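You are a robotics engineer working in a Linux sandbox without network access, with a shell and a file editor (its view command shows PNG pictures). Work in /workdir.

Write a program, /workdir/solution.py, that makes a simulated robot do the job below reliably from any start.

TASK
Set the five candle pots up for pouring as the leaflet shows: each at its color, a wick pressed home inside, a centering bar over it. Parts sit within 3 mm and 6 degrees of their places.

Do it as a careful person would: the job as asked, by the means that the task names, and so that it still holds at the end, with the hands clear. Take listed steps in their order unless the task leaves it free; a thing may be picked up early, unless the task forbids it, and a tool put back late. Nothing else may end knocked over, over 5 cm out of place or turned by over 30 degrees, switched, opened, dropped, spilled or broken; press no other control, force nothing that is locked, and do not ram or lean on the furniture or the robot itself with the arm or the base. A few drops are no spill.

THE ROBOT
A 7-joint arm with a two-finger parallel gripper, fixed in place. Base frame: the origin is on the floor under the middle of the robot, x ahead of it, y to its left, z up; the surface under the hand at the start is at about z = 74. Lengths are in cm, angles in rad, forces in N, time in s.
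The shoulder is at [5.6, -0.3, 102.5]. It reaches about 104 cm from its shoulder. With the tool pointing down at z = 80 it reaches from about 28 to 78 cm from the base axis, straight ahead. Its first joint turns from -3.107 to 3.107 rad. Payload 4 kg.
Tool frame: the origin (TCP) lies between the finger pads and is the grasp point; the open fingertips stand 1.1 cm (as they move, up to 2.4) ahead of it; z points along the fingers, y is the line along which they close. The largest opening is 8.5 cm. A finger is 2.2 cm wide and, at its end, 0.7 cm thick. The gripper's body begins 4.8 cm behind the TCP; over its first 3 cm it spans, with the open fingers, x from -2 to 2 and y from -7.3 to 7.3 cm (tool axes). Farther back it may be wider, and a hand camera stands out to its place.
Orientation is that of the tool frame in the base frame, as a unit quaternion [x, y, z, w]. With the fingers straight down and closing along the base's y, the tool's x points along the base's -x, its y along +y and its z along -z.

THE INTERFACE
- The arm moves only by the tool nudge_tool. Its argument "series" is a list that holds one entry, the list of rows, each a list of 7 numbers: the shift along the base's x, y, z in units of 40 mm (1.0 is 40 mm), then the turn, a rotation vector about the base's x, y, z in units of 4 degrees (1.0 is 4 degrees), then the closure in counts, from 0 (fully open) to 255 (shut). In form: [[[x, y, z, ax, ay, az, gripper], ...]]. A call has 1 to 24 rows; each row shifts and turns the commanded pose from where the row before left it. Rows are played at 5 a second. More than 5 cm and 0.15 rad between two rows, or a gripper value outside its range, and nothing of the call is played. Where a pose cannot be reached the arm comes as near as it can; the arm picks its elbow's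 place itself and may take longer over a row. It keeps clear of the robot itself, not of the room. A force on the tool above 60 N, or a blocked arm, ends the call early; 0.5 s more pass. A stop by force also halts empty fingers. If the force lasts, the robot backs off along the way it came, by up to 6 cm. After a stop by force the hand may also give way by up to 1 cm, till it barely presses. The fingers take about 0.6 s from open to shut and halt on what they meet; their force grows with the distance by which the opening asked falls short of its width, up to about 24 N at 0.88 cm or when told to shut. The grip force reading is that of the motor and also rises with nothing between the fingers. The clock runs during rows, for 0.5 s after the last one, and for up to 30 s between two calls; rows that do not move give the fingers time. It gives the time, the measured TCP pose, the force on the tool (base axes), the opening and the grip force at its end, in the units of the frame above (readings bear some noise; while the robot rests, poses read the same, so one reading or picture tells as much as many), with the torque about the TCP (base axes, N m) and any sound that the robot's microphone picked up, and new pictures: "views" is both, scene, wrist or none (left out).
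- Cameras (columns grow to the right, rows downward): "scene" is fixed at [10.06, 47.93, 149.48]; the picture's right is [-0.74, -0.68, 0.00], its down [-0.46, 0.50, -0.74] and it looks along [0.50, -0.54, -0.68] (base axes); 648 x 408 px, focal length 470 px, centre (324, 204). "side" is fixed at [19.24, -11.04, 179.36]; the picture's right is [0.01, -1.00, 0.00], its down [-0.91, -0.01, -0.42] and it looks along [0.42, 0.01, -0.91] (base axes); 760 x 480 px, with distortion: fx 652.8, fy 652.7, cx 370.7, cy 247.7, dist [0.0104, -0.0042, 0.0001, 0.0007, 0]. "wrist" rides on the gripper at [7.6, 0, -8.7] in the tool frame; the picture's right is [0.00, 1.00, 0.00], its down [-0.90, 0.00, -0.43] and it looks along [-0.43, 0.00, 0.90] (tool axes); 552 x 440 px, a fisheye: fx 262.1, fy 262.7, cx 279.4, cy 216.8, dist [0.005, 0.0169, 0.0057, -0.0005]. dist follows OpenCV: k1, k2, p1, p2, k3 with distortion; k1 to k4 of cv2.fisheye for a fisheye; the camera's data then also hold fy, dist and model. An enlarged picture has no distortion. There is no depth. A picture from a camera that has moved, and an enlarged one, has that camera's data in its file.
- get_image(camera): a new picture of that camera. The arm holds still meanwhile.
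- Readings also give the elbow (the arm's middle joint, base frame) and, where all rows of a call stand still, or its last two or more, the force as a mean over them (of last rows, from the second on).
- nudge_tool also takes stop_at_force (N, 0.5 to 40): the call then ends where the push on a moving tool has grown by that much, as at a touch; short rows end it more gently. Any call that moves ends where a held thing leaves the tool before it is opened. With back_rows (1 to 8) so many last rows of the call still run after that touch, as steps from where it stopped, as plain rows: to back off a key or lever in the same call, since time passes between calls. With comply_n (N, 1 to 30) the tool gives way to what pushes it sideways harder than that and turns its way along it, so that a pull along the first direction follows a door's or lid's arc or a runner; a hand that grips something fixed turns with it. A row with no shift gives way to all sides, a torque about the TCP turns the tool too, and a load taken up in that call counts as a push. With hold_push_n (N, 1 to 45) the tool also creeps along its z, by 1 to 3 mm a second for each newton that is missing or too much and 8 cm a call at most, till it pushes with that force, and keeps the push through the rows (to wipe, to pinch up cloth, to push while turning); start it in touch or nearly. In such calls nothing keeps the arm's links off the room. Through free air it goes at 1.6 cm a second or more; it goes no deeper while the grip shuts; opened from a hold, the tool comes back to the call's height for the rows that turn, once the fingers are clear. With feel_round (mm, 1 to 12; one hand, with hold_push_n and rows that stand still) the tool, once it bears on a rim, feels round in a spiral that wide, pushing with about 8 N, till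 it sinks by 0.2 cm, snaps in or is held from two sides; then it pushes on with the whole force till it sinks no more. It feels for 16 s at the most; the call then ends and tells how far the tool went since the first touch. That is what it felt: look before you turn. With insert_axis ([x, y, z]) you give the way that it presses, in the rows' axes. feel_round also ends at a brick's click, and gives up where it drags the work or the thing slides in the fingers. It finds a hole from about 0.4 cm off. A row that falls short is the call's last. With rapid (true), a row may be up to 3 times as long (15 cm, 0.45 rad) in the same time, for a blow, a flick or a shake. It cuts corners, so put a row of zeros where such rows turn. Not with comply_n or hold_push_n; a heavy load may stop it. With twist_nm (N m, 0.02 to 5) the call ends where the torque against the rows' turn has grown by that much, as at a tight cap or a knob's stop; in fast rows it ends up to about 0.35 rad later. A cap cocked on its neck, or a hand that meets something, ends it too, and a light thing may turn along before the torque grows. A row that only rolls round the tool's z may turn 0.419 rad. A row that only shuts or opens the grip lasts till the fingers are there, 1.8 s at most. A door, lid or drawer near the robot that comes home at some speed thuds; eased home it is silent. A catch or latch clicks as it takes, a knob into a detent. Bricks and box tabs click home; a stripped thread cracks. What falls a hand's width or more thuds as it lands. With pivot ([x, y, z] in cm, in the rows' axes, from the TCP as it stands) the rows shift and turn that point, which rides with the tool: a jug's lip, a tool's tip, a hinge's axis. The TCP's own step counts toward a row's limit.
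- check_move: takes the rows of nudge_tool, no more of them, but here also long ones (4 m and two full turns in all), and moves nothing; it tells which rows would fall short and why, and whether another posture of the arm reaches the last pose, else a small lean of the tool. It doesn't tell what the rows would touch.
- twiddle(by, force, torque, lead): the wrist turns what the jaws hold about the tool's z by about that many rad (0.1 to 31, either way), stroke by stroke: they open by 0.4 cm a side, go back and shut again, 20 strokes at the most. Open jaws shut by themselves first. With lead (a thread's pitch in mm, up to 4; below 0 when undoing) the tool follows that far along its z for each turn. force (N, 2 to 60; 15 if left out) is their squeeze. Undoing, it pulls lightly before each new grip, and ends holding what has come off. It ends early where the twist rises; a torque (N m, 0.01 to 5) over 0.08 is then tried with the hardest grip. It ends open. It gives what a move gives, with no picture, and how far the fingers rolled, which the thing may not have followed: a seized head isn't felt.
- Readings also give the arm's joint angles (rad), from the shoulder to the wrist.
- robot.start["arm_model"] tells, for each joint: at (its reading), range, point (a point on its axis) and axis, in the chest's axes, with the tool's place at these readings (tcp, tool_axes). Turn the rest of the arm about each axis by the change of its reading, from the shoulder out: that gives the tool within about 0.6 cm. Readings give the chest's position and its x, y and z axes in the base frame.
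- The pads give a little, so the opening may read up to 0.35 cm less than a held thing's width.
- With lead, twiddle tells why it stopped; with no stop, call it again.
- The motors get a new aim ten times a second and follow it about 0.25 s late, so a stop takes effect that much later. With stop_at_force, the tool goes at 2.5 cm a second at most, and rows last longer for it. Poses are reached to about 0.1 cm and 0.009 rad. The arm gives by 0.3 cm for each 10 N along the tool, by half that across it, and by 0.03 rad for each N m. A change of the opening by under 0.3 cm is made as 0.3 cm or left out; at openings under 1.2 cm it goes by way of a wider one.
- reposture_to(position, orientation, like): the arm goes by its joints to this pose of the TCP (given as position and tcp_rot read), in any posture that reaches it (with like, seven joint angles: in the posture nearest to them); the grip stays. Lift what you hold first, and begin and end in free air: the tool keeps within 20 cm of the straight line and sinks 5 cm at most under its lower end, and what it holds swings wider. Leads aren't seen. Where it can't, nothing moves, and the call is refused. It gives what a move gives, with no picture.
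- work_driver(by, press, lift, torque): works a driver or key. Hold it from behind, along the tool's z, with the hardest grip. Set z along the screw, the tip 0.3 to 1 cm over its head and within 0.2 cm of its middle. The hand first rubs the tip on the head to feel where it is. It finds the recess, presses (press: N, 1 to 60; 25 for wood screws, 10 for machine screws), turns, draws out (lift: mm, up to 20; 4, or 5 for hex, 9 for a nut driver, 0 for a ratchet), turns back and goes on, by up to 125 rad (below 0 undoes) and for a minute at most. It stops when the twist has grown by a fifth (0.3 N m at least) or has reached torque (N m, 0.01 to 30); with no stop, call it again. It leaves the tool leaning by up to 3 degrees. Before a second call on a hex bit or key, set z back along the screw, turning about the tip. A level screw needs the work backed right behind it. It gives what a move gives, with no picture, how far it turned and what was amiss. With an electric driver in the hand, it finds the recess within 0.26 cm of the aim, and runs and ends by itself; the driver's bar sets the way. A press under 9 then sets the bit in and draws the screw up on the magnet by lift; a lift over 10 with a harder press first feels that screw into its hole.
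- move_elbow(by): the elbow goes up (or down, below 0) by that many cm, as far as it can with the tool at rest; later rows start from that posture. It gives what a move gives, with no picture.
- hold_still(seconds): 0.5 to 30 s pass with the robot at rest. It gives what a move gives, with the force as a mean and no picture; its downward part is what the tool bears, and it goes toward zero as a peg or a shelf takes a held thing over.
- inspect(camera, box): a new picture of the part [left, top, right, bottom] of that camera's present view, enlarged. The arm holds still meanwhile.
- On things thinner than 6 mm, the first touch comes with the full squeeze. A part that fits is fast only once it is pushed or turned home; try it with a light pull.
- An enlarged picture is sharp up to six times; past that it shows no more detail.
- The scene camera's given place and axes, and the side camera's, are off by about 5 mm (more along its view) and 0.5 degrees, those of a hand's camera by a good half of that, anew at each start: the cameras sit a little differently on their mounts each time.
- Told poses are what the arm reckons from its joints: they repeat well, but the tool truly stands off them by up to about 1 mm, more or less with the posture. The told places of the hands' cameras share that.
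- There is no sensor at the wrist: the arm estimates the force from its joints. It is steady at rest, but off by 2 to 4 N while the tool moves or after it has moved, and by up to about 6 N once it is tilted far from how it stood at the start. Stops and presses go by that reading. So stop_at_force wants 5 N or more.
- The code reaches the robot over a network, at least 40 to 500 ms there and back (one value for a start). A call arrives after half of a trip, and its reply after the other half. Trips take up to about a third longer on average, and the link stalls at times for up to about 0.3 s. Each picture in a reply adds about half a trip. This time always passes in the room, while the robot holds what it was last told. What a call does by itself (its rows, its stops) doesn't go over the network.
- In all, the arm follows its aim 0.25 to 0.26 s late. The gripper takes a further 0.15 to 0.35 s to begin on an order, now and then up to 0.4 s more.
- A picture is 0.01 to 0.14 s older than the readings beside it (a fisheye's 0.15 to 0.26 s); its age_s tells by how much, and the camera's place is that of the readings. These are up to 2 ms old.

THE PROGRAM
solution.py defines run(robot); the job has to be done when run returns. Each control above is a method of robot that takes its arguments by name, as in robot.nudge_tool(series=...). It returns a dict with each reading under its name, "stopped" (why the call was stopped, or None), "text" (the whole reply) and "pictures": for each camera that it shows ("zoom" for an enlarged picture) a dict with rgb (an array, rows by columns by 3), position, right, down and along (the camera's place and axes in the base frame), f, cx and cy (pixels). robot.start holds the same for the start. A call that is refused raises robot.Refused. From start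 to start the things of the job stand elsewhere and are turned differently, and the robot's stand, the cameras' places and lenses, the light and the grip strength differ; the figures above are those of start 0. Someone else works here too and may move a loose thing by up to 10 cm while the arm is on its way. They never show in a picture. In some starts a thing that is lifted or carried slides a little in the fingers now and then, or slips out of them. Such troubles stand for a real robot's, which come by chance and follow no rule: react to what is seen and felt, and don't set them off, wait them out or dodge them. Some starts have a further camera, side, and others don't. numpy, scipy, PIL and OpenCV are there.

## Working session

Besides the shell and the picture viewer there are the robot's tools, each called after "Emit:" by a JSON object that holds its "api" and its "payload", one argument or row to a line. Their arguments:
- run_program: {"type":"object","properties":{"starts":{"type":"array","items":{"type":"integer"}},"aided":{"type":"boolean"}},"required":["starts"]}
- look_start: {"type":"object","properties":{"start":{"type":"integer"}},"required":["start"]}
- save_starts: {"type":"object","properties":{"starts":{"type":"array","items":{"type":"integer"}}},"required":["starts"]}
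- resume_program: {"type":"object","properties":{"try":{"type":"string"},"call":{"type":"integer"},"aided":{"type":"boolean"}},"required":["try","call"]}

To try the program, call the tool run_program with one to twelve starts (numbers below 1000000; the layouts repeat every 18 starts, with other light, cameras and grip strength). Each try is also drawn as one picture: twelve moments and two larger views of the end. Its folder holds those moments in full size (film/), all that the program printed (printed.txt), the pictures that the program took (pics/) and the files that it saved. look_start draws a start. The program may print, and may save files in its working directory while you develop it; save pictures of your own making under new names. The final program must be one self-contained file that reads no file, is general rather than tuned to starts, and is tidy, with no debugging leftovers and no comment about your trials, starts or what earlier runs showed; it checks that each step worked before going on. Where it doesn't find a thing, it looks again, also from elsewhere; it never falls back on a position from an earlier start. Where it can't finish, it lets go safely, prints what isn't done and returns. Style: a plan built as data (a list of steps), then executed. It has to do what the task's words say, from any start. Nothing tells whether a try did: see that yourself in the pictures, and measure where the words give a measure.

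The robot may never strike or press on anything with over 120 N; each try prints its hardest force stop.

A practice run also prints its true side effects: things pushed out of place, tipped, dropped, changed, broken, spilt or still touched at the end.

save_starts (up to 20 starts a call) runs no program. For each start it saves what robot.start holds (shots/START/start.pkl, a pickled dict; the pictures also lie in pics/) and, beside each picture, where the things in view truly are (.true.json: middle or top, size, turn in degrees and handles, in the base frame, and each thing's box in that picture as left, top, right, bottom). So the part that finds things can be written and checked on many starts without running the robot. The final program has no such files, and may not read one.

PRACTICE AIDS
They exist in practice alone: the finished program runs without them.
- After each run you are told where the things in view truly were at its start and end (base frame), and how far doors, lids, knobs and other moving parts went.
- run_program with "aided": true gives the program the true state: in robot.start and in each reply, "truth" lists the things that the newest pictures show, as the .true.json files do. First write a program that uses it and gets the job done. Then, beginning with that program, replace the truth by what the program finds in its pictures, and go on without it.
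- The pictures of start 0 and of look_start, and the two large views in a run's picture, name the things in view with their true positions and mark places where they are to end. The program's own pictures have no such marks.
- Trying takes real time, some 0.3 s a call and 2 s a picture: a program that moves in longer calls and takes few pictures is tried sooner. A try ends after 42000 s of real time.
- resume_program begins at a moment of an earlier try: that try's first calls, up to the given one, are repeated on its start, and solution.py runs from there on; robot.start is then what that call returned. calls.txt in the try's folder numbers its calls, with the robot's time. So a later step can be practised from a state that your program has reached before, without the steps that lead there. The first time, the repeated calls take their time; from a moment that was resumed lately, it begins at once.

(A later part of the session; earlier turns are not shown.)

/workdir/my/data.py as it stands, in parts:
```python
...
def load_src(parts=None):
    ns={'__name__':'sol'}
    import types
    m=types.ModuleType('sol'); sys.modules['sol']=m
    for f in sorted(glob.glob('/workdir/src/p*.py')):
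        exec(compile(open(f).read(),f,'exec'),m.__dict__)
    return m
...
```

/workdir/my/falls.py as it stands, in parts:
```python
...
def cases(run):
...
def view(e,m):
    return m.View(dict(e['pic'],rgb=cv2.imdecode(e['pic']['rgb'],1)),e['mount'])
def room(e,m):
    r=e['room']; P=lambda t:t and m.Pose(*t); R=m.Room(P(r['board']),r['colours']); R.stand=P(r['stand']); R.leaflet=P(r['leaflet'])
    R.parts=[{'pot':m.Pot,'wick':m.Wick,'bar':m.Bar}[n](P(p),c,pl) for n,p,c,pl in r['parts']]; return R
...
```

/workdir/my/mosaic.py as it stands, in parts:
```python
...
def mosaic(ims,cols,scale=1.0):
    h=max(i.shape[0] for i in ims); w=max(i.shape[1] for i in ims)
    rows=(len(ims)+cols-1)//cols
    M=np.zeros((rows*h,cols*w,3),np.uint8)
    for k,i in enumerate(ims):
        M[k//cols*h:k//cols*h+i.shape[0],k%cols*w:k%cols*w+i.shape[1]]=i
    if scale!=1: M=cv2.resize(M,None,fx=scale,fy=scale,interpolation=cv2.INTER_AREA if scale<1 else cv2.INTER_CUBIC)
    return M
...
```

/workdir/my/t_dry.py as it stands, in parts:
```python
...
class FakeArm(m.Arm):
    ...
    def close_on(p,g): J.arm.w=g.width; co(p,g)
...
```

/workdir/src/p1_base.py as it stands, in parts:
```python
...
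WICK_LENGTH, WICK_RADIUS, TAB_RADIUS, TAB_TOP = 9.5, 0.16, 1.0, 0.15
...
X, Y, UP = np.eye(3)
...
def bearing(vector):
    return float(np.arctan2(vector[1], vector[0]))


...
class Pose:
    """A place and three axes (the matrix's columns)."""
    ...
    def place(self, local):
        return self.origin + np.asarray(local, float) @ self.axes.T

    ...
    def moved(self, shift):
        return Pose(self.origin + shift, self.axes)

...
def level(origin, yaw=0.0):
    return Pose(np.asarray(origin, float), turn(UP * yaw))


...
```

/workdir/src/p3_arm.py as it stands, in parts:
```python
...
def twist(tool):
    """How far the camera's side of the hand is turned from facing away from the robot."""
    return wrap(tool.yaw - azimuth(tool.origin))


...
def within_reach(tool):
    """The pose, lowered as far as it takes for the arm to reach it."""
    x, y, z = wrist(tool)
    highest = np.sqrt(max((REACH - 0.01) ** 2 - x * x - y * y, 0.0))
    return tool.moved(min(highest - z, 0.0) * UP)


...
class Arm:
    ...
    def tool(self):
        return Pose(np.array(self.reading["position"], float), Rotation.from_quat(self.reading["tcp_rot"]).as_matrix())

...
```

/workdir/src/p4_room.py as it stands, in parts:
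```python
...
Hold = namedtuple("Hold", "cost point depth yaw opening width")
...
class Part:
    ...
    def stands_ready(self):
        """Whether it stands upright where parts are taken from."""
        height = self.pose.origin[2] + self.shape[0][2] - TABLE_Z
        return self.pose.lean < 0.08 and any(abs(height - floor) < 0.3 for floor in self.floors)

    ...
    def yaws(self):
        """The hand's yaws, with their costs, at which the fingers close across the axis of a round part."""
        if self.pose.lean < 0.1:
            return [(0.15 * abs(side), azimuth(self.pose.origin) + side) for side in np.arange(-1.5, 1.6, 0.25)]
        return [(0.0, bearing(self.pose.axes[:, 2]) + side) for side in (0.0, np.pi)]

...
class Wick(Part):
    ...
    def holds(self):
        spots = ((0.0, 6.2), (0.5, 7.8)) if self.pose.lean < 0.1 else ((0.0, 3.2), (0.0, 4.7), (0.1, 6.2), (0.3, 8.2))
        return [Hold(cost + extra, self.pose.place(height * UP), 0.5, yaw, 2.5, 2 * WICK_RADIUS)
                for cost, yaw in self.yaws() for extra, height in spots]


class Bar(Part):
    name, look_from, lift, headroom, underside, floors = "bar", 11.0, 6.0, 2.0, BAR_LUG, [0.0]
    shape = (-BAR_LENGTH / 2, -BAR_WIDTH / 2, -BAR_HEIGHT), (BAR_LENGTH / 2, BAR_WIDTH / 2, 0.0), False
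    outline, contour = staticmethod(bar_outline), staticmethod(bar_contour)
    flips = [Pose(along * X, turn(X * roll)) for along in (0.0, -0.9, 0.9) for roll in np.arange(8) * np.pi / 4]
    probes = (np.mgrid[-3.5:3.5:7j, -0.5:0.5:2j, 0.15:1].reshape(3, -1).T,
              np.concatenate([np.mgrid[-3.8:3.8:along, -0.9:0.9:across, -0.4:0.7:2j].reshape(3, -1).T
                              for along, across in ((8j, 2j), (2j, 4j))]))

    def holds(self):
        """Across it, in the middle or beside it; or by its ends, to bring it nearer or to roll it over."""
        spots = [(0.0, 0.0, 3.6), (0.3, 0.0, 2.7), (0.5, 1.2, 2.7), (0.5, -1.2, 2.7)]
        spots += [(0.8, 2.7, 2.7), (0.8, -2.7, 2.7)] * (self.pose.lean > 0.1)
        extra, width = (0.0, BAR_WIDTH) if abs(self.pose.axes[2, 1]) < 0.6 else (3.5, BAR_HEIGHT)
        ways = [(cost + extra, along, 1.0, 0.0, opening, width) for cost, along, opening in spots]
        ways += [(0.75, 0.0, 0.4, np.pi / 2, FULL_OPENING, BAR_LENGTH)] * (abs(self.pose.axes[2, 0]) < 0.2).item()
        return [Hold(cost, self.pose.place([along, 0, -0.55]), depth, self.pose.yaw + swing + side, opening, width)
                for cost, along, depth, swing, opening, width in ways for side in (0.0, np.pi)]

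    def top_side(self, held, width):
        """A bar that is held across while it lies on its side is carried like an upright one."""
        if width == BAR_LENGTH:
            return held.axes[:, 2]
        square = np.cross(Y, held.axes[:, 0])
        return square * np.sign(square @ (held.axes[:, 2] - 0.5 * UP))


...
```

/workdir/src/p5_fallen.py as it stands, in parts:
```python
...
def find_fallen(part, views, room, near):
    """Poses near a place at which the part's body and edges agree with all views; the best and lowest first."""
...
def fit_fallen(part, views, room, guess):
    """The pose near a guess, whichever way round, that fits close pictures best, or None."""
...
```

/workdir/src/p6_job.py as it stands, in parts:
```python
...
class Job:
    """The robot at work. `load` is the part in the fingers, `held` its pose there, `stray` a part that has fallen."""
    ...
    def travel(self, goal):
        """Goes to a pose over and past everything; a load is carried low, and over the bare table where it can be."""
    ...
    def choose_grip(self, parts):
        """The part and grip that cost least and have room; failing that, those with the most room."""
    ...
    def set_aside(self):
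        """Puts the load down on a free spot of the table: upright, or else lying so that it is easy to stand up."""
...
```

Emit:
{"api": "run_program", "payload": {
  "starts": [7],
  "aided": true
}}

```text
start 7: the program ran to its end; ended at 629 s after 353 calls; force stops 0; side effects: none; picture: runs/018_start7/film.png
truly, at the start (base frame, cm): red candle pot middle [76.8, 41.0, 77.1], turned -97.0 degrees; centering bar middle [39.4, -8.6, 74.7], turned -122.0 degrees; cream candle pot middle [67.9, 33.9, 77.1], turned -82.0 degrees; centering bar middle [44.9, -26.0, 74.7], turned -161.0 degrees; teal candle pot middle [45.1, 22.6, 77.1], turned -121.0 degrees; centering bar middle [76.2, -17.8, 74.7], turned 170.0 degrees; yellow candle pot middle [70.3, 23.6, 77.1], turned 68.0 degrees; centering bar middle [59.3, -38.2, 74.7], turned -98.0 degrees; blue candle pot middle [57.7, 44.4, 77.1], turned 57.0 degrees; centering bar middle [77.2, -39.2, 74.7], turned 71.0 degrees; tabbed wick middle [69.3, 8.6, 79.5], turned -79.0 degrees; tabbed wick middle [70.3, 3.5, 79.5], turned -79.0 degrees; tabbed wick middle [71.3, -1.6, 79.5], turned -79.0 degrees; tabbed wick middle [72.3, -6.7, 79.5], turned -79.0 degrees; tabbed wick middle [73.2, -11.8, 79.5], turned -79.0 degrees
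truly, at the end (base frame, cm): red candle pot middle [59.5, 23.7, 77.9], turned -123.0 degrees; centering bar middle [39.4, -8.6, 74.7], turned -122.0 degrees; cream candle pot middle [59.7, 15.4, 77.9], turned -110.0 degrees; centering bar middle [59.7, -9.9, 81.4], turned -180.0 degrees; teal candle pot middle [59.7, 6.9, 77.9], turned -151.0 degrees; centering bar middle [76.2, -17.8, 74.7], turned 170.0 degrees; yellow candle pot middle [59.7, -1.4, 77.9], turned 48.0 degrees; centering bar middle [59.3, -38.2, 74.7], turned -98.0 degrees; blue candle pot middle [59.6, -9.9, 77.9], turned 14.0 degrees; centering bar middle [77.2, -39.2, 74.7], turned 71.0 degrees; tabbed wick middle [69.3, 8.6, 79.5], turned -79.0 degrees; tabbed wick middle [70.3, 3.5, 79.5], turned -79.0 degrees; tabbed wick middle [71.3, -1.7, 79.5], turned -79.0 degrees; tabbed wick middle [62.9, -6.3, 76.3], turned -62.0 degrees; tabbed wick middle [59.6, -9.9, 80.1], turned -69.0 degrees; wick stand middle [71.3, -1.7, 74.8], turned -79.0 degrees
#47 seat_pot Trouble: debug drop: the held thing left the tool
#113 seat_pot Trouble: debug drop: the held thing left the tool
#165 press_wick Trouble: debug drop: the held thing left the tool
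#182 tidy Trouble: there is no room for the fingers
#197 tidy Trouble: there is no room for the fingers
#212 tidy Trouble: there is no room for the fingers
#227 tidy Trouble: there is no room for the fingers
#242 tidy Trouble: there is no room for the fingers
#257 tidy Trouble: there is no room for the fingers
#272 tidy Trouble: there is no room for the fingers
#287 tidy Trouble: there is no room for the fingers
#290 press_wick Trouble: there is no room for the fingers
#293 press_wick Trouble: there is no room for the fingers
#296 press_wick Trouble: there is no room for the fingers
#299 press_wick Trouble: there is no room for the fingers
#302 press_wick Trouble: there is no room for the fingers
#305 press_wick Trouble: there is no room for the fingers
#308 press_wick Trouble: there is no room for the fingers
#311 press_wick Trouble: there is no room for the fingers
#314 press_wick Trouble: there is no room for the fingers
#317 press_wick Trouble: there is no room for the fingers
#320 press_wick Trouble: there is no room for the fingers
#323 press_wick Trouble: there is no room for the fingers
#326 press_wick Trouble: there is no room for the fingers
#329 press_wick Trouble: there is no room for the fingers
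#332 press_wick Trouble: there is no room for the fingers
Not done: press a wick into the yellow pot; press a wick into the teal pot; press a wick into the cream pot; press a wick into the red pot; lay a bar on the red pot; lay a bar on the cream pot; lay a bar on the teal pot; lay a bar on the yellow pot; check the yellow pot; check the teal pot; check the cream pot; check the red pot.
```

```bash
cd /workdir && grep -E "located|set_aside|DROP" runs/018_start7/log.txt | head -12; cd my; python - <<'E'
from falls import *
m=load_src()
c=cases('018_start7')
c=[x for x in c if x['kind']=='wick'][0]
ims=[cv2.resize(view(e,m).rgb[...,::-1].astype(np.uint8),(420,420)) for e in c['entries'] if e['pic'].get('model')!='fisheye']
cv2.imwrite('a.png',mosaic(ims,4))
E
```

```text
   DEBUG DROP
      located pot [59.61 45.9  76.99] lean 0 score 0.95 borne 0.80 err [-0.09 -0.   -0.11] 0 54.0
   DEBUG DROP
      located pot [79.19 42.55 76.95] lean 0 score 0.85 borne 0.88 err [-0.11  0.05 -0.15] 0 -93.0
   DEBUG DROP
      located wick [62.93 -6.34 76.32] lean 73 score 0.85 borne 0.74 err [ 0.03 -0.04  0.02] 73 -62.0
      located wick [62.88 -6.34 76.29] lean 72 score 0.79 borne 0.74 err [-0.02 -0.04 -0.01] 73 -62.0
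      located wick [62.9  -6.33 76.3 ] lean 72 score 0.77 borne 0.74 err [-0.   -0.03  0.  ] 73 -62.0
      located wick [62.89 -6.34 76.29] lean 73 score 0.81 borne 0.74 err [-0.01 -0.04 -0.01] 73 -62.0
      located wick [62.87 -6.33 76.29] lean 72 score 0.79 borne 0.77 err [-0.03 -0.03 -0.01] 73 -62.0
      located wick [62.9  -6.32 76.32] lean 72 score 0.77 borne 0.69 err [ 0.   -0.02  0.02] 73 -62.0
      located wick [62.89 -6.34 76.33] lean 72 score 0.79 borne 0.77 err [-0.01 -0.04  0.03] 73 -62.0
```

View /workdir/my/a.png

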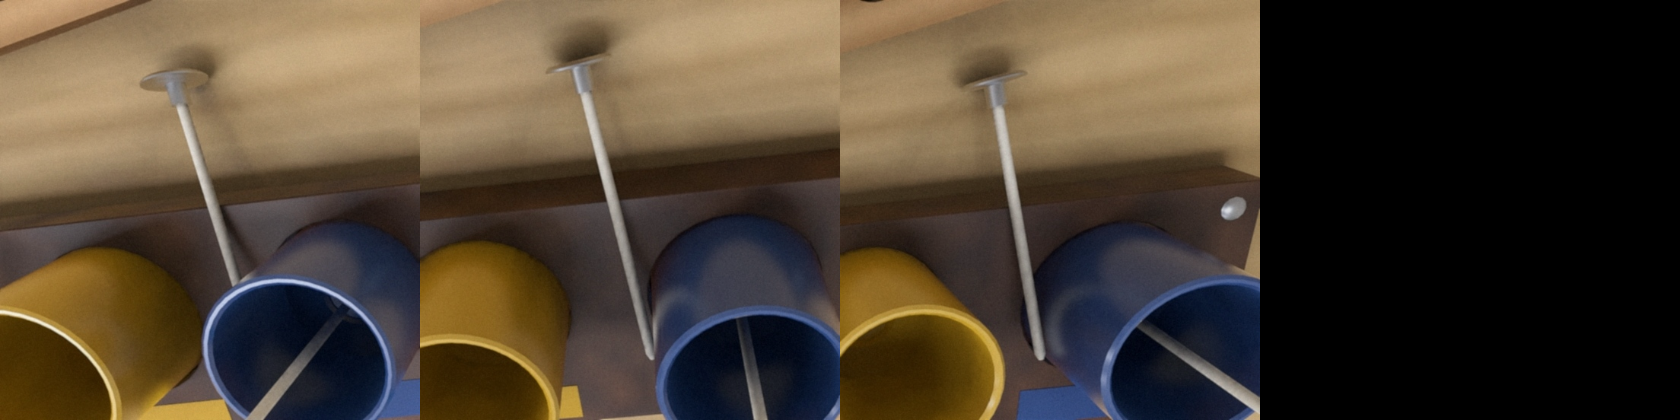

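```bash
cd /workdir && python - <<'E'
s=open('src/p4_room.py').read()
old=s[s.index("        spots = ((0.0, 6.2), (0.5, 7.8))"):s.index("class Bar(Part)")]
s=s.replace(old,'''        spots = [(0.0, 6.2, 2.5), (0.5, 7.8, 2.5)]
        if self.pose.lean > 0.1:
            spots += [(0.0, 4.7, 2.5), (0.0, 3.2, 2.5), (0.3, 1.9, 2.5)]
            spots += [(cost + 0.3, height, 1.4) for cost, height, _ in spots]
        return [Hold(cost + extra, self.pose.place(height * UP), 0.5, yaw, opening, 2 * WICK_RADIUS)
                for cost, yaw in self.yaws() for extra, height, opening in spots]


''')
open('src/p4_room.py','w').write(s)
E
cd my; cat > t_grip.py <<'E'
from t_dry import *
import t_dry,falls,os
K={'pot':m.Pot,'wick':m.Wick,'bar':m.Bar}
cache=pickle.load(open('poses.pkl','rb')) if os.path.exists('poses.pkl') else {}
for r in sys.argv[1:]:
  seen=set()
  for i,c in enumerate(falls.cases(r)):
    t=c['truth']
    if t['tilt']<3 or tuple(t['centre']) in seen: continue
    seen.add(tuple(t['centre'])); R=falls.room(c['entries'][0],m)
    part=K[c['kind']](m.level(c['at']),c['colour'] if c['kind']=='pot' else None)
    if (r,i) not in cache:
        V=[falls.view(e,m) for e in c['entries'] if e['pic'].get('model')=='fisheye'][:4]; Z=[falls.view(e,m) for e in c['entries'] if e['pic'].get('model')!='fisheye'][:4]
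        g=next(m.find_fallen(part,V,R,c['at'])); p=m.fit_fallen(part,Z or V,R,g) or g; cache[r,i]=(p.origin,p.axes)
    part.pose=m.Pose(*cache[r,i]); R.parts.append(part)
    J=t_dry.J=m.Job.__new__(m.Job); J.arm=FakeArm(); J.room=R; J.load=J.stray=None
    out=f"{r[2:]} {c['kind']} {t['centre']} {t['tilt']}/{np.degrees(part.pose.lean):.0f} top->{np.degrees(m.bearing(part.pose.axes[:,2])):.0f}"; t0=time.process_time()
    try:
        for k in range(4):
            _,g=J.choose_grip([part]); J.arm.opening=g.opening; J.arm.w=g.width
            J.travel(m.within_reach(g.tool.moved(part.lift*m.UP))); J.close_on(part,g)
            out+=f" | c{g.cost:.1f} tw{m.twist(g.tool):.1f} t{np.pi-g.tool.lean:.2f} w{g.width}"
            J.set_aside(); out+=f" > tw{m.twist(J.arm.aim):.1f} t{np.pi-J.arm.aim.lean:.2f} lean{np.degrees(part.pose.lean):.0f}"
            if part.stands_ready(): break
    except m.Mishap as e: out+=' !! '+str(e)
    print(out,'%.1fs'%(time.process_time()-t0))
pickle.dump(cache,open('poses.pkl','wb'))
E
python t_grip.py 016_start1 016_start2 016_start5 017_start6 017_start7 017_start9 018_start7
```

```text
6_start1 wick [77.5, -10.1, 75.2] 103/101 top->-4 | c2.5 tw0.1 t0.15 w0.32 > tw1.6 t0.34 lean90 | c1.2 tw-1.5 t0.80 w0.32 > tw-1.2 t0.77 lean0 0.9s
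6_start1 bar [66.5, -29.3, 74.9] 90/68 top->-14 | c2.5 tw0.2 t0.20 w7.6 > tw1.6 t0.18 lean90 | c2.0 tw-1.6 t0.90 w7.6 !! there is no clear way 0.6s
6_start1 bar [66.8, 13.2, 74.9] 90/91 top->130 | c4.2 tw0.5 t0.05 w1.4 > tw1.6 t0.05 lean0 0.8s
6_start2 wick [69.1, -27.4, 74.6] 95/94 top->-67 | c2.1 tw-0.7 t0.00 w0.32 > tw1.6 t0.08 lean90 | c1.2 tw-1.5 t0.80 w0.32 !! there is no clear way 1.0s
6_start2 wick [65.8, -14.3, 76.2] 99/81 top->134 | c1.3 tw-0.6 t0.50 w0.32 !! there is no clear way 0.9s
6_start5 wick [73.4, -12.7, 75.5] 96/95 top->17 | c1.9 tw0.5 t0.20 w0.32 > tw1.6 t0.29 lean90 | c1.2 tw-1.5 t0.80 w0.32 > tw-0.0 t0.77 lean0 1.2s
6_start5 bar [50.2, -9.0, 75.0] 56/57 top->-74 | c3.8 tw0.5 t0.15 w1.4 > tw1.6 t0.14 lean0 0.4s
7_start6 wick [58.2, 1.0, 79.8] 31/31 top->158 | c0.3 tw-0.4 t0.25 w0.32 > tw-0.0 t0.30 lean0 0.2s
   unreachable row [ 42.8   -20.905  74.14 ] 32.412513995451135
   unreachable row [ 42.8   -20.905  73.995] 32.4507085063669
   unreachable row [ 42.8   -20.905  73.995] 32.4507085063669
   unreachable row [ 42.8   -20.905  73.995] 32.4507085063669
7_start6 bar [66.0, -30.7, 74.9] 90/88 top->-33 | c2.4 tw-0.1 t0.00 w7.6 > tw1.6 t0.03 lean90 | c1.9 tw1.6 t0.70 w7.6 > tw0.8 t0.87 lean0 0.5s
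   unreachable row [ 43.005 -26.168  74.14 ] 34.84998112592934
   unreachable row [ 43.005 -26.168  73.995] 34.88550707009533
   unreachable row [ 43.005 -26.168  73.995] 34.88550707009533
   unreachable row [ 43.005 -26.168  73.995] 34.88550707009533
7_start6 bar [50.1, -27.0, 74.9] 90/90 top->142 | c3.2 tw-0.1 t0.75 w7.6 > tw1.6 t0.75 lean90 | c1.9 tw-1.5 t0.70 w7.6 > tw0.8 t0.87 lean0 0.6s
7_start7 pot [77.0, 34.8, 76.7] 90/91 top->18 !! there is no room for the fingers 0.1s
   unreachable row [ 47.317 -34.801  74.14 ] 31.495019743429093
   unreachable row [ 47.317 -34.801  73.995] 31.5343255469158
   unreachable row [ 47.317 -34.801  73.995] 31.5343255469158
   unreachable row [ 47.317 -34.801  73.995] 31.5343255469158
7_start7 bar [44.5, -25.0, 74.9] 90/89 top->117 | c2.4 tw-0.5 t0.00 w7.6 > tw1.6 t0.02 lean90 | c1.9 tw-1.5 t0.70 w7.6 > tw-0.0 t0.87 lean0 0.5s
7_start9 pot [84.6, 27.8, 76.8] 90/92 top->18 | c2.1 tw-0.0 t0.45 w5.6 > tw1.6 t0.48 lean90 | c1.0 tw-1.6 t0.80 w5.6 !! there is no clear way 0.5s
8_start7 wick [62.9, -6.3, 76.3] 73/73 top->-172 | c2.1 tw0.2 t0.05 w0.32 > tw1.5 t0.25 lean90 | c1.2 tw-1.5 t0.75 w0.32 > tw1.2 t0.82 lean0 1.5s
```

```bash
cd /workdir && ls && wc -l src/* && cat my/build.sh && cat my/debug_tail.py && cat src/p1_base.py
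```

```text
my
pics
runs
shots
solution.py
src
start0
  347 src/p1_base.py
  233 src/p2_find.py
  285 src/p3_arm.py
  214 src/p4_room.py
  134 src/p5_fallen.py
  433 src/p6_job.py
 1646 total
#!/bin/sh
# build.sh final | build.sh "python config statements"
cd /workdir
cat src/p*.py > solution.py
[ "$1" = final ] || { printf '\n_SEED=0; _SPAN=(0.1,1.0); _CONF="""%s"""\n' "$1"; cat my/debug_tail.py; } >> solution.py
python -c "import ast;ast.parse(open('/workdir/solution.py').read())" && wc -l solution.py


# ======== debug appendix (never part of the final program)
import pickle as _pk, time as _t, traceback as _tb
_LOG=[]; _TXT=open('log.txt','w'); _ST={}
np.set_printoptions(precision=2,suppress=True,linewidth=200)
def _say(*a): print(*a,file=_TXT,flush=True)
def _snap():
    r=_ST['job'].room; T=lambda p:p and (p.origin,p.axes)
    return r and dict(board=T(r.board),colours=r.colours,stand=T(r.stand),leaflet=T(r.leaflet),parts=[(p.name,T(p.pose),p.colour,p.placed) for p in r.parts])
class _Spy:
    def __init__(s,r): s.r=r; s.start=r.start; s.Refused=r.Refused; s.n=0; s.last=r.start
    def __getattr__(s,name):
        f=getattr(s.r,name)
        def g(**kw):
            s.n+=1; drop=False
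            if name=='nudge_tool' and _ST.get('drop_row') is not None:
                rows=kw['series'][0]; k=_ST['drop_row']
                if k<len(rows):
                    c=max(255*(1-(s.last['width']+1.0)/8.53),0); drop=True; _ST['drop_row']=None
                    kw=dict(series=[(rows[:k]+[r[:6]+[c] for r in rows[k:k+3]])[:24]]); _say('   DEBUG DROP')
                else: _ST['drop_row']-=len(rows)
            try:
                r=f(**kw)
                if drop: r=dict(f(series=[[[0]*6+[255]]*3]),stopped='debug drop: the held thing left the tool')
            except Exception as e: _say(s.n,name,'REFUSED',e); raise
            if name in('get_image','inspect'):
                p=r['pictures']['zoom' if name=='inspect' else 'wrist']; _ST['truth']=r.get('truth')
                _LOG.append(dict(room=_snap(),tag=_ST.get('tag',''),n=s.n,pic=dict(p,rgb=cv2.imencode('.jpg',p['rgb'],[1,97])[1]),read={k:v for k,v in s.last.items() if k not in('pictures','truth','text')},truth=r.get('truth'),mount=_ST['job'].arm.mount.copy(),fits=[]))
                _say(s.n,name,'pic',len(_LOG)-1)
            else:
                s.last=r
                _say(s.n,name[:5],len(kw.get('series',[[]])[0]),{k:v for k,v in kw.items() if k in('stop_at_force','hold_push_n')} or '','t%.0f'%r['time_s'],r['position'],'F',r['force'],'w',r['width'],r.get('heard') or '',(r['stopped'] or '')[:150])
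            return r
        return g
_fit=Part.fit
def _pfit(self,views,guess,spread,reach,frame=np.eye(3)):
    p,b=_fit(self,views,guess,spread,reach,frame)
    if len(views)==1:
        for e in _LOG[::-1][:1]: e['fits'].append((self.name,p.origin,p.axes,b.mean()))
        if _LOG and len(_LOG[-1]['fits'])>1: return p,b
        _say('   fit',p.origin,'d',(p.origin-guess.origin)@frame,'rot',np.degrees(rotation_vector(p.axes@guess.axes.T))@frame,'borne %.2f'%b.mean(),*_truth(self,p))
    return p,b
Part.fit=_pfit
def _truth(part,p):
    k={'wick':'tabbed'}.get(part.name,part.name); mid=part.solid(p).middle
    c=[t for t in _ST.get('truth') or [] if k in t['name']]
    if not c: return ''
    t=min(c,key=lambda t:np.linalg.norm(t['centre']-mid)); return ('err',mid-t['centre'],t['tilt'],t['yaw'])
_cal=calibrate
def calibrate(v,b):
    r=_cal(v,b); _say('   calib',r[0].origin,'%.4f'%r[0].yaw,r[1][:3],np.degrees(r[1][3:]),'%.3f'%r[2]); return r
def _wrap(name,top):
    f=getattr(Job,name)
    def g(self,*a,**k):
        _ST['job']=self
        if top: _ST['tag']=name+' '+' '.join(x for x in a if isinstance(x,str))
        if name not in('choose_grip','sink','check_load'): _say('==' if top else '  -',name,*[x for x in a if isinstance(x,(str,float))])
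        try: r=f(self,*a,**k)
        except Mishap as e:
            _say('!! MISHAP in',name,e)
            if top or name=='tidy': print('#%d'%self.arm.robot.n,name,end=' ')
            raise
        if name=='choose_grip': _say('     ',r[0].name,r[0].pose.origin,'cost %.2f twist %.2f lean %.2f open'%(r[1].cost,twist(r[1].tool),np.pi-r[1].tool.lean),r[1].opening)
        if name=='sink': _say('      above %.2f'%r)
        if name=='check_load' and len(_LOG[-1]['fits'])>1:
            _say('      refit',len(_LOG[-1]['fits']),'best %.2f'%max(f[3] for f in _LOG[-1]['fits']),self.held.origin,*_truth(self.load,self.arm.tool@self.held))
        if name=='locate' and r: _say('      located',a[0].name,a[0].solid().middle,'lean %.0f'%np.degrees(a[0].pose.lean),'score %.2f'%find_fallen.score,'borne %.2f'%max(f[1].mean() for f in fit_fallen.fits),*_truth(a[0],a[0].pose))
        return r
    setattr(Job,name,g)
for _n in ('get_bearings','seat_pot','press_wick','lay_bar','check'): _wrap(_n,True)
for _n in ('search','choose_grip','sink','press_from_above','set_aside','recover','tidy','locate','check_load'):
    if hasattr(Job,_n): _wrap(_n,False)
_DROP=dict(pot=0.0,wick=0.0,bar=0.0); _RNG=[]; _TIP=dict(pot=0.0,wick=0.0,bar=0.0)
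exec(_CONF)
_travel=Job.travel; _play=Arm.play
def _dtravel(self,goal):
    if not _RNG: _RNG.append(np.random.default_rng(int(self.arm.robot.start['pictures']['wrist']['rgb'].sum())+_SEED))
    if self.load and _ST['tag'] not in _ST.setdefault('once',set()):
        _ST['once'].add(_ST['tag'])
        if _RNG[0].random()<_DROP[self.load.name]:
            if _RNG[0].random()<_TIP[self.load.name]:
                self.arm.rise(7.0); a=self.arm.aim; ax=a.axes[:,int(self.load.name!='bar')]*_RNG[0].choice([-1,1])*_RNG[0].uniform(0.7,1.0)
                for sg in (1,-1):
                    g=Pose(a.origin+2*UP,turn(sg*ax)@a.axes)
                    if reachable(g) and clearance(self.room.solids(but=self.load),g.place(hand_skin(6)))>1: _ST['drop']=1.0; self.arm.move(g)
            _ST['drop']=_RNG[0].uniform(*_SPAN)
    return _travel(self,goal)
def _dplay(self,poses,**o):
    if _ST.get('drop') is not None: _ST['drop_row']=int(_ST.pop('drop')*(len(poses)-3))
    return _play(self,poses,**o)
Job.travel=_dtravel; Arm.play=_dplay
_run=run
def run(robot):
    spy=_Spy(robot); t=_t.process_time()
    try: _run(spy)
    except Exception: _tb.print_exc(file=_TXT); print(_tb.format_exc()[-600:])
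    finally:
        _say('cpu %.0f'%(_t.process_time()-t)); _pk.dump(_LOG,open('log2.pkl','wb'))
"""Sets five candle pots up for pouring: pots into the board, wicks into the pots, bars over the wicks.

Everything is found with the wrist camera, whose mount is first calibrated on the board's labels.
Lengths are in cm, angles in rad, forces in N; heights of things are above the table.
"""
import itertools
from collections import Counter, namedtuple
from dataclasses import dataclass
from functools import cached_property

import cv2
import numpy as np
from scipy import ndimage
from scipy.optimize import least_squares
from scipy.spatial.transform import Rotation

# ---------------------------------------------------------------- the things

TABLE_Z = 74.0
BOARD_TOP, BOARD_HALF_LENGTH, BOARD_FRONT, BOARD_BACK = 2.05, 21.5, -5.1, 3.9
SOCKET_PITCH, SOCKET_FLOOR = 8.4, 0.8
LABEL_AHEAD, LABEL_LENGTH, LABEL_WIDTH = 4.14, 5.2, 1.5
POT_RADIUS, POT_BORE, POT_HEIGHT, POT_FLOOR = 2.8, 2.5, 6.2, 0.5
WICK_LENGTH, WICK_RADIUS, TAB_RADIUS, TAB_TOP = 9.5, 0.16, 1.0, 0.15
STAND_LENGTH, STAND_WIDTH, STAND_TOP, STAND_FLOOR = 26.0, 4.4, 1.6, 0.8
BAR_LENGTH, BAR_WIDTH, BAR_HEIGHT, BAR_LUG, BAR_HOLE = 7.6, 1.8, 1.4, 0.3, 0.32
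LUG_PLACE, LUG_HALF = 1.48, (0.76, 0.75, BAR_LUG / 2)
LEAFLET_WIDTH, LEAFLET_LENGTH, LEAFLET_LEAN, LEAFLET_FOOT = 42.0, 30.0, 0.52, 18.0
COLOURS = {"red", "cream", "teal", "yellow", "blue"}

X, Y, UP = np.eye(3)


# ---------------------------------------------------------------- geometry

def turn(vector):
    return Rotation.from_rotvec(vector).as_matrix()


def rotation_vector(matrix):
    return Rotation.from_matrix(matrix).as_rotvec()


def heading(angle):
    return np.array([np.cos(angle), np.sin(angle), 0.0])


def bearing(vector):
    return float(np.arctan2(vector[1], vector[0]))


def wrap(angle, period=2 * np.pi):
    return (angle + period / 2) % period - period / 2


def unit(vector):
    return vector / np.maximum(np.linalg.norm(vector, axis=-1, keepdims=True), 1e-9)


def at_height(point, z):
    return np.array([point[0], point[1], z], float)


def apart(a, b):
    """The level distance of two points."""
    return float(np.hypot(a[0] - b[0], a[1] - b[1]))


@dataclass(frozen=True, eq=False)
class Pose:
    """A place and three axes (the matrix's columns)."""
    origin: np.ndarray
    axes: np.ndarray

    def __matmul__(self, other):
        return Pose(self.place(other.origin), self.axes @ other.axes)

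    @property
    def inverse(self):
        return Pose(-self.origin @ self.axes, self.axes.T)

    @property
    def yaw(self):
        return bearing(self.axes[:, 0])

    @property
    def lean(self):
        return float(np.arccos(np.clip(self.axes[2, 2], -1, 1)))

    def place(self, local):
        return self.origin + np.asarray(local, float) @ self.axes.T

    def local(self, points):
        return (np.asarray(points, float) - self.origin) @ self.axes

    def moved(self, shift):
        return Pose(self.origin + shift, self.axes)

    def at_height(self, z):
        return Pose(at_height(self.origin, z), self.axes)


def level(origin, yaw=0.0):
    return Pose(np.asarray(origin, float), turn(UP * yaw))


# ---------------------------------------------------------------- pictures

def lightness(rgb):
    return np.log(rgb.mean(-1) + 12.0)


def redness(rgb):
    return np.log((rgb[..., 0] + 12.0) / (rgb[..., 1] + 12.0))


def warmth(rgb):
    return np.log((rgb[..., 0] + rgb[..., 1] + 24.0) / (2 * rgb[..., 2] + 24.0))


def pixels(lens, local):
    """Where points given in the camera's axes lie in its picture (pixel i spans i to i + 1)."""
    x, y, z = local[..., 0], local[..., 1], local[..., 2]
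    if lens.get("model") != "fisheye":
        z = np.maximum(z, 1e-3)
        return np.stack([lens["cx"] + lens["f"] * x / z, lens["cy"] + lens["f"] * y / z], -1)
    radius = np.hypot(x, y) + 1e-9
    angle = np.arctan2(radius, z)
    scale = angle * np.polyval([*lens["dist"][::-1], 1.0], angle ** 2) / radius
    return np.stack([lens["cx"] + lens["f"] * x * scale, lens["cy"] + lens["fy"] * y * scale], -1)


def told_camera(picture):
    u, _, vt = np.linalg.svd(np.stack([picture["right"], picture["down"], picture["along"]], 1))
    return Pose(np.asarray(picture["position"], float), u @ vt)


Tones = namedtuple("Tones", "red warm light")
Plan = namedtuple("Plan", "red warm light valid points step")


class View:
    """A wrist picture and its camera; `mount` is the camera's shift and turn from its told place."""

    def __init__(self, picture, mount):
        self.picture = picture
        self.rgb = np.asarray(picture["rgb"], np.float32)
        self.told = told_camera(picture)
        self.remount(mount)

    def remount(self, mount):
        self.camera = self.told @ Pose(mount[:3], turn(mount[3:]))
        return self

    @cached_property
    def table(self):
        """The colour of the table in this picture."""
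        rgb = self.rgb[::4, ::4]
        hue, saturation, _ = cv2.split(cv2.cvtColor(rgb / 255, cv2.COLOR_RGB2HSV))
        wooden = (hue > 28) & (hue < 50) & (saturation > 0.25) & (saturation < 0.6) & (rgb[..., 0] > 90)
        return np.median(rgb[wooden] if wooden.sum() > 50 else rgb.reshape(-1, 3), axis=0)

    def project(self, points):
        return pixels(self.picture, self.camera.local(points))

    def sample(self, uv, image=None):
        uv = (uv - 0.5).astype(np.float32)
        return cv2.remap(self.rgb if image is None else image, uv[..., 0], uv[..., 1], cv2.INTER_LINEAR,
                         borderMode=cv2.BORDER_REPLICATE)

    def tones(self, points):
        """How much redder, warmer and lighter than the table the picture is at rows of points."""
        rgb = self.sample(self.project(points if np.ndim(points) == 3 else [points])).reshape(np.shape(points))
        return Tones(*(tone(rgb) - tone(self.table) for tone in (redness, warmth, lightness)))

    def colour(self, points):
        """The pot colour that most of the points have, or None."""
        red, warm, light = np.median(self.tones(points), axis=1)
        if warm < -0.55:
            return "teal" if red < warm + 0.2 else "blue"
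        if red > 0.26:
            return "red"
        if warm > 0.3:
            return "yellow"
        return "cream" if warm < -0.1 and red < -0.03 and light > -0.75 else None

    def inside(self, uv, margin=2):
        rows, columns = self.rgb.shape[:2]
        u, v = uv[..., 0], uv[..., 1]
        return (u > margin) & (u < columns - margin) & (v > margin) & (v < rows - margin)

    def clear(self, points):
        """Which points are in the picture, not behind the open fingers and not seen at too flat an angle."""
        rays = unit(points - self.camera.origin)
        x, y, z = np.moveaxis(rays @ self.camera.axes, -1, 0)
        free = (y < 0.13 * z) | ((np.abs(x) < 0.32 * z) & (y < 0.6 * z))
        return self.inside(self.project(points)) & (z > 0.45) & (rays[..., 2] < -0.55) & free

    def plan(self, z, step, margin=3.0):
        """The level plane at z as it would look from above, as far as the picture shows it."""
        coarse = at_height(self.camera.origin, z) + np.mgrid[-60:61.0, -60:61.0, :1].reshape(3, -1).T
        shown = coarse[self.clear(coarse)]
        low, high = shown.min(0) - margin, shown.max(0) + margin
        x, y = np.mgrid[low[0]:high[0]:step, low[1]:high[1]:step]
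        points = np.stack([x, y, np.full_like(x, z)], -1)
        return Plan(*self.tones(points), self.clear(points), points, step)


def peaks(score, least, spacing):
    """The row and column of local maxima, best first."""
    tops = np.argwhere((score == ndimage.maximum_filter(score, size=2 * spacing + 1)) & (score > least))
    kept = []
    for index in sorted(map(tuple, tops), key=lambda index: -score[index]):
        if all(apart(index, other) > spacing for other in kept):
            kept.append(index)
    return kept


def ring(image, radius, step, count=24):
    """A plan image as read on a circle round each place: one layer for each point of the circle."""
    moves = [np.float32([[1, 0, y], [0, 1, x]]) for x, y, _ in circle_points(radius / step, count)]
    return np.stack([cv2.warpAffine(image.astype(np.float32), move, image.shape[::-1], borderMode=cv2.BORDER_REPLICATE,
                                    flags=cv2.INTER_LINEAR | cv2.WARP_INVERSE_MAP) for move in moves])


def circle_points(radius, count=24):
    return radius * np.array([heading(angle) for angle in (np.arange(count) + 0.5) * 2 * np.pi / count])


def box_mean(image, step, yaw, along, across):
    """The mean of a plan image over a turned rectangle, given by two spans, round each place."""
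    size = int(np.hypot(max(map(abs, along)), max(map(abs, across))) / step) + 1
    x, y = np.mgrid[-size:size + 1, -size:size + 1] * step
    a, b = x * np.cos(yaw) + y * np.sin(yaw), y * np.cos(yaw) - x * np.sin(yaw)
    kernel = (np.clip(np.minimum(a - along[0], along[1] - a) / step + 0.5, 0, 1)
              * np.clip(np.minimum(b - across[0], across[1] - b) / step + 0.5, 0, 1))
    return cv2.filter2D(image.astype(np.float32), -1, (kernel / kernel.sum()).astype(np.float32),
                        borderType=cv2.BORDER_REPLICATE)


def best_matches(plan, score_at, yaws, least, spacing):
    """The poses of the best matches of a pattern that is tried at several yaws."""
    scores = np.stack([score_at(yaw) for yaw in yaws])
    best, which = scores.max(0), scores.argmax(0)
    return [level(plan.points[index], yaws[which[index]]) for index in peaks(best, least, int(spacing / plan.step))]


# ---------------------------------------------------------------- fitting outlines to pictures

# An outline is a set of points on a thing's edges, in the thing's own axes, each with the edge's direction,
# the direction out of the shape, and the cue that tells how the picture changes on the way out.
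Outline = namedtuple("Outline", "points tangents normals cues")
Edges = namedtuple("Edges", "uv normals scale found")
ANY, LIGHTER, DARKER = range(3)


def circle(z, radius, cue, count):
    out = circle_points(1.0, count)
    return Outline(UP * z + radius * out, np.cross(UP, out), out, np.full(count, cue))


def segment(start, end, out, cue, count):
    return Outline(np.linspace(start, end, count), np.tile(unit(np.subtract(end, start)), (count, 1)),
                   np.tile(out, (count, 1)), np.full(count, cue))


def joined(*pieces):
    return type(pieces[0])(*map(np.concatenate, zip(*pieces)))


def only(outline, mask):
    return Outline(*(part[mask] for part in outline))


def edge_strengths(profiles, cues):
    """How well each spot on lines across an outline shows the edge that the line's cue names."""
    def slope(values):
        return 2 * ndimage.gaussian_filter1d(values, 2.2, axis=1, order=1)

    light = slope(np.sqrt(profiles.max(-1))) / 6
    change = np.linalg.norm(slope(np.sqrt(profiles)), axis=-1) / 10 + np.abs(slope(redness(profiles)))
    return np.stack([change, light, -light])[cues, np.arange(len(cues))]


def find_edges(view, outline, pose, reach):
    """For each point of an outline, its edge in the picture; the whole may lie up to `reach` off."""
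    uv = view.project(pose.place(outline.points))
    along = unit(view.project(pose.place(outline.points + 0.01 * outline.tangents)) - uv)
    across = along[:, ::-1] * [1, -1]
    outward = ((view.project(pose.place(outline.points + 0.01 * outline.normals)) - uv) * across).sum(1)
    across *= np.where(outward < 0, -1.0, 1.0)[:, None]
    scale = view.picture["f"] / np.linalg.norm(pose.place(outline.points) - view.camera.origin, axis=1)
    span = max(2.0, np.median(scale) * reach)
    offsets = np.arange(-1.5 * span - 4, 1.5 * span + 4.01, 0.5)
    lines = uv[:, None] + across[:, None] * offsets[None, :, None]
    strength = edge_strengths(np.mean([view.sample(lines + along[:, None] * k) for k in range(-2, 3)], 0), outline.cues)
    seen, each = view.inside(uv, 5), np.arange(len(uv))

    shifts = np.mgrid[-1:1:41j, -1:1:41j].reshape(2, -1) * span
    spots = np.rint((across @ shifts - offsets[0]) * 2).astype(int)
    votes = np.tanh(ndimage.maximum_filter1d(strength, int(span / 4) | 1, axis=1) / 0.05) * seen[:, None]
    expected = across @ shifts[:, np.take_along_axis(votes, spots, 1).sum(0).argmax()]

    nearness = np.exp(-0.5 * ((offsets - expected[:, None]) / max(1.5, 0.4 * span)) ** 2)
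    best = np.clip((strength * nearness).argmax(1), 1, len(offsets) - 2)
    for _ in range(4):
        best = np.clip(best + np.argmax([strength[each, best + k] for k in (-1, 0, 1)], 0) - 1, 1, len(offsets) - 2)
    before, top, after = (strength[each, best + k] for k in (-1, 0, 1))
    offset = offsets[best] + 0.25 * np.clip((after - before) / (2 * top - before - after + 1e-9), -2, 2)
    return Edges(uv + across * offset[:, None], across, scale, seen & (top > 0.012))


def misfit(view, outline, pose, edges):
    """How far each point of an outline lies from its edge, in cm."""
    return ((view.project(pose.place(outline.points)) - edges.uv) * edges.normals).sum(1) / edges.scale


def softened(residuals):
    """Residuals whose squares grow only slowly beyond 1, so that stray edges count little."""
    return np.sign(residuals) * np.sqrt(np.log1p(residuals ** 2))


def fit_pose(sights, guess, spread, reaches, frame=np.eye(3)):
    """The pose at which outlines fit their pictures, and which of their points the edges there bear out.

    `sights` pairs each view with its outline. `spread` tells how far the pose may lie from the guess: three
    shifts and three turns, in the axes `frame`. Each of `reaches` is a round of looking for edges.
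    """
    spread = np.asarray(spread, float)
    free = np.eye(6)[spread > 0] * spread

    def posed(numbers):
        change = numbers @ free
        return Pose(guess.origin + frame @ change[:3], turn(frame @ change[3:]) @ guess.axes)

    def misfits(numbers):
        pose = posed(numbers)
        return np.concatenate([misfit(*sight, pose, edges) for sight, edges in zip(sights, all_edges)])

    best = np.zeros(len(free))
    for reach in reaches:
        all_edges = [find_edges(*sight, posed(best), reach) for sight in sights]
        _, _, scale, found = joined(*all_edges)
        noise = max(reach / 5, 0.5 / np.median(scale))
        best = least_squares(lambda numbers: np.append(softened(misfits(numbers)[found] / noise), numbers),
                             best, max_nfev=25).x
    return posed(best), found & (np.abs(misfits(best)) < np.maximum(0.04, 1.0 / scale))
```

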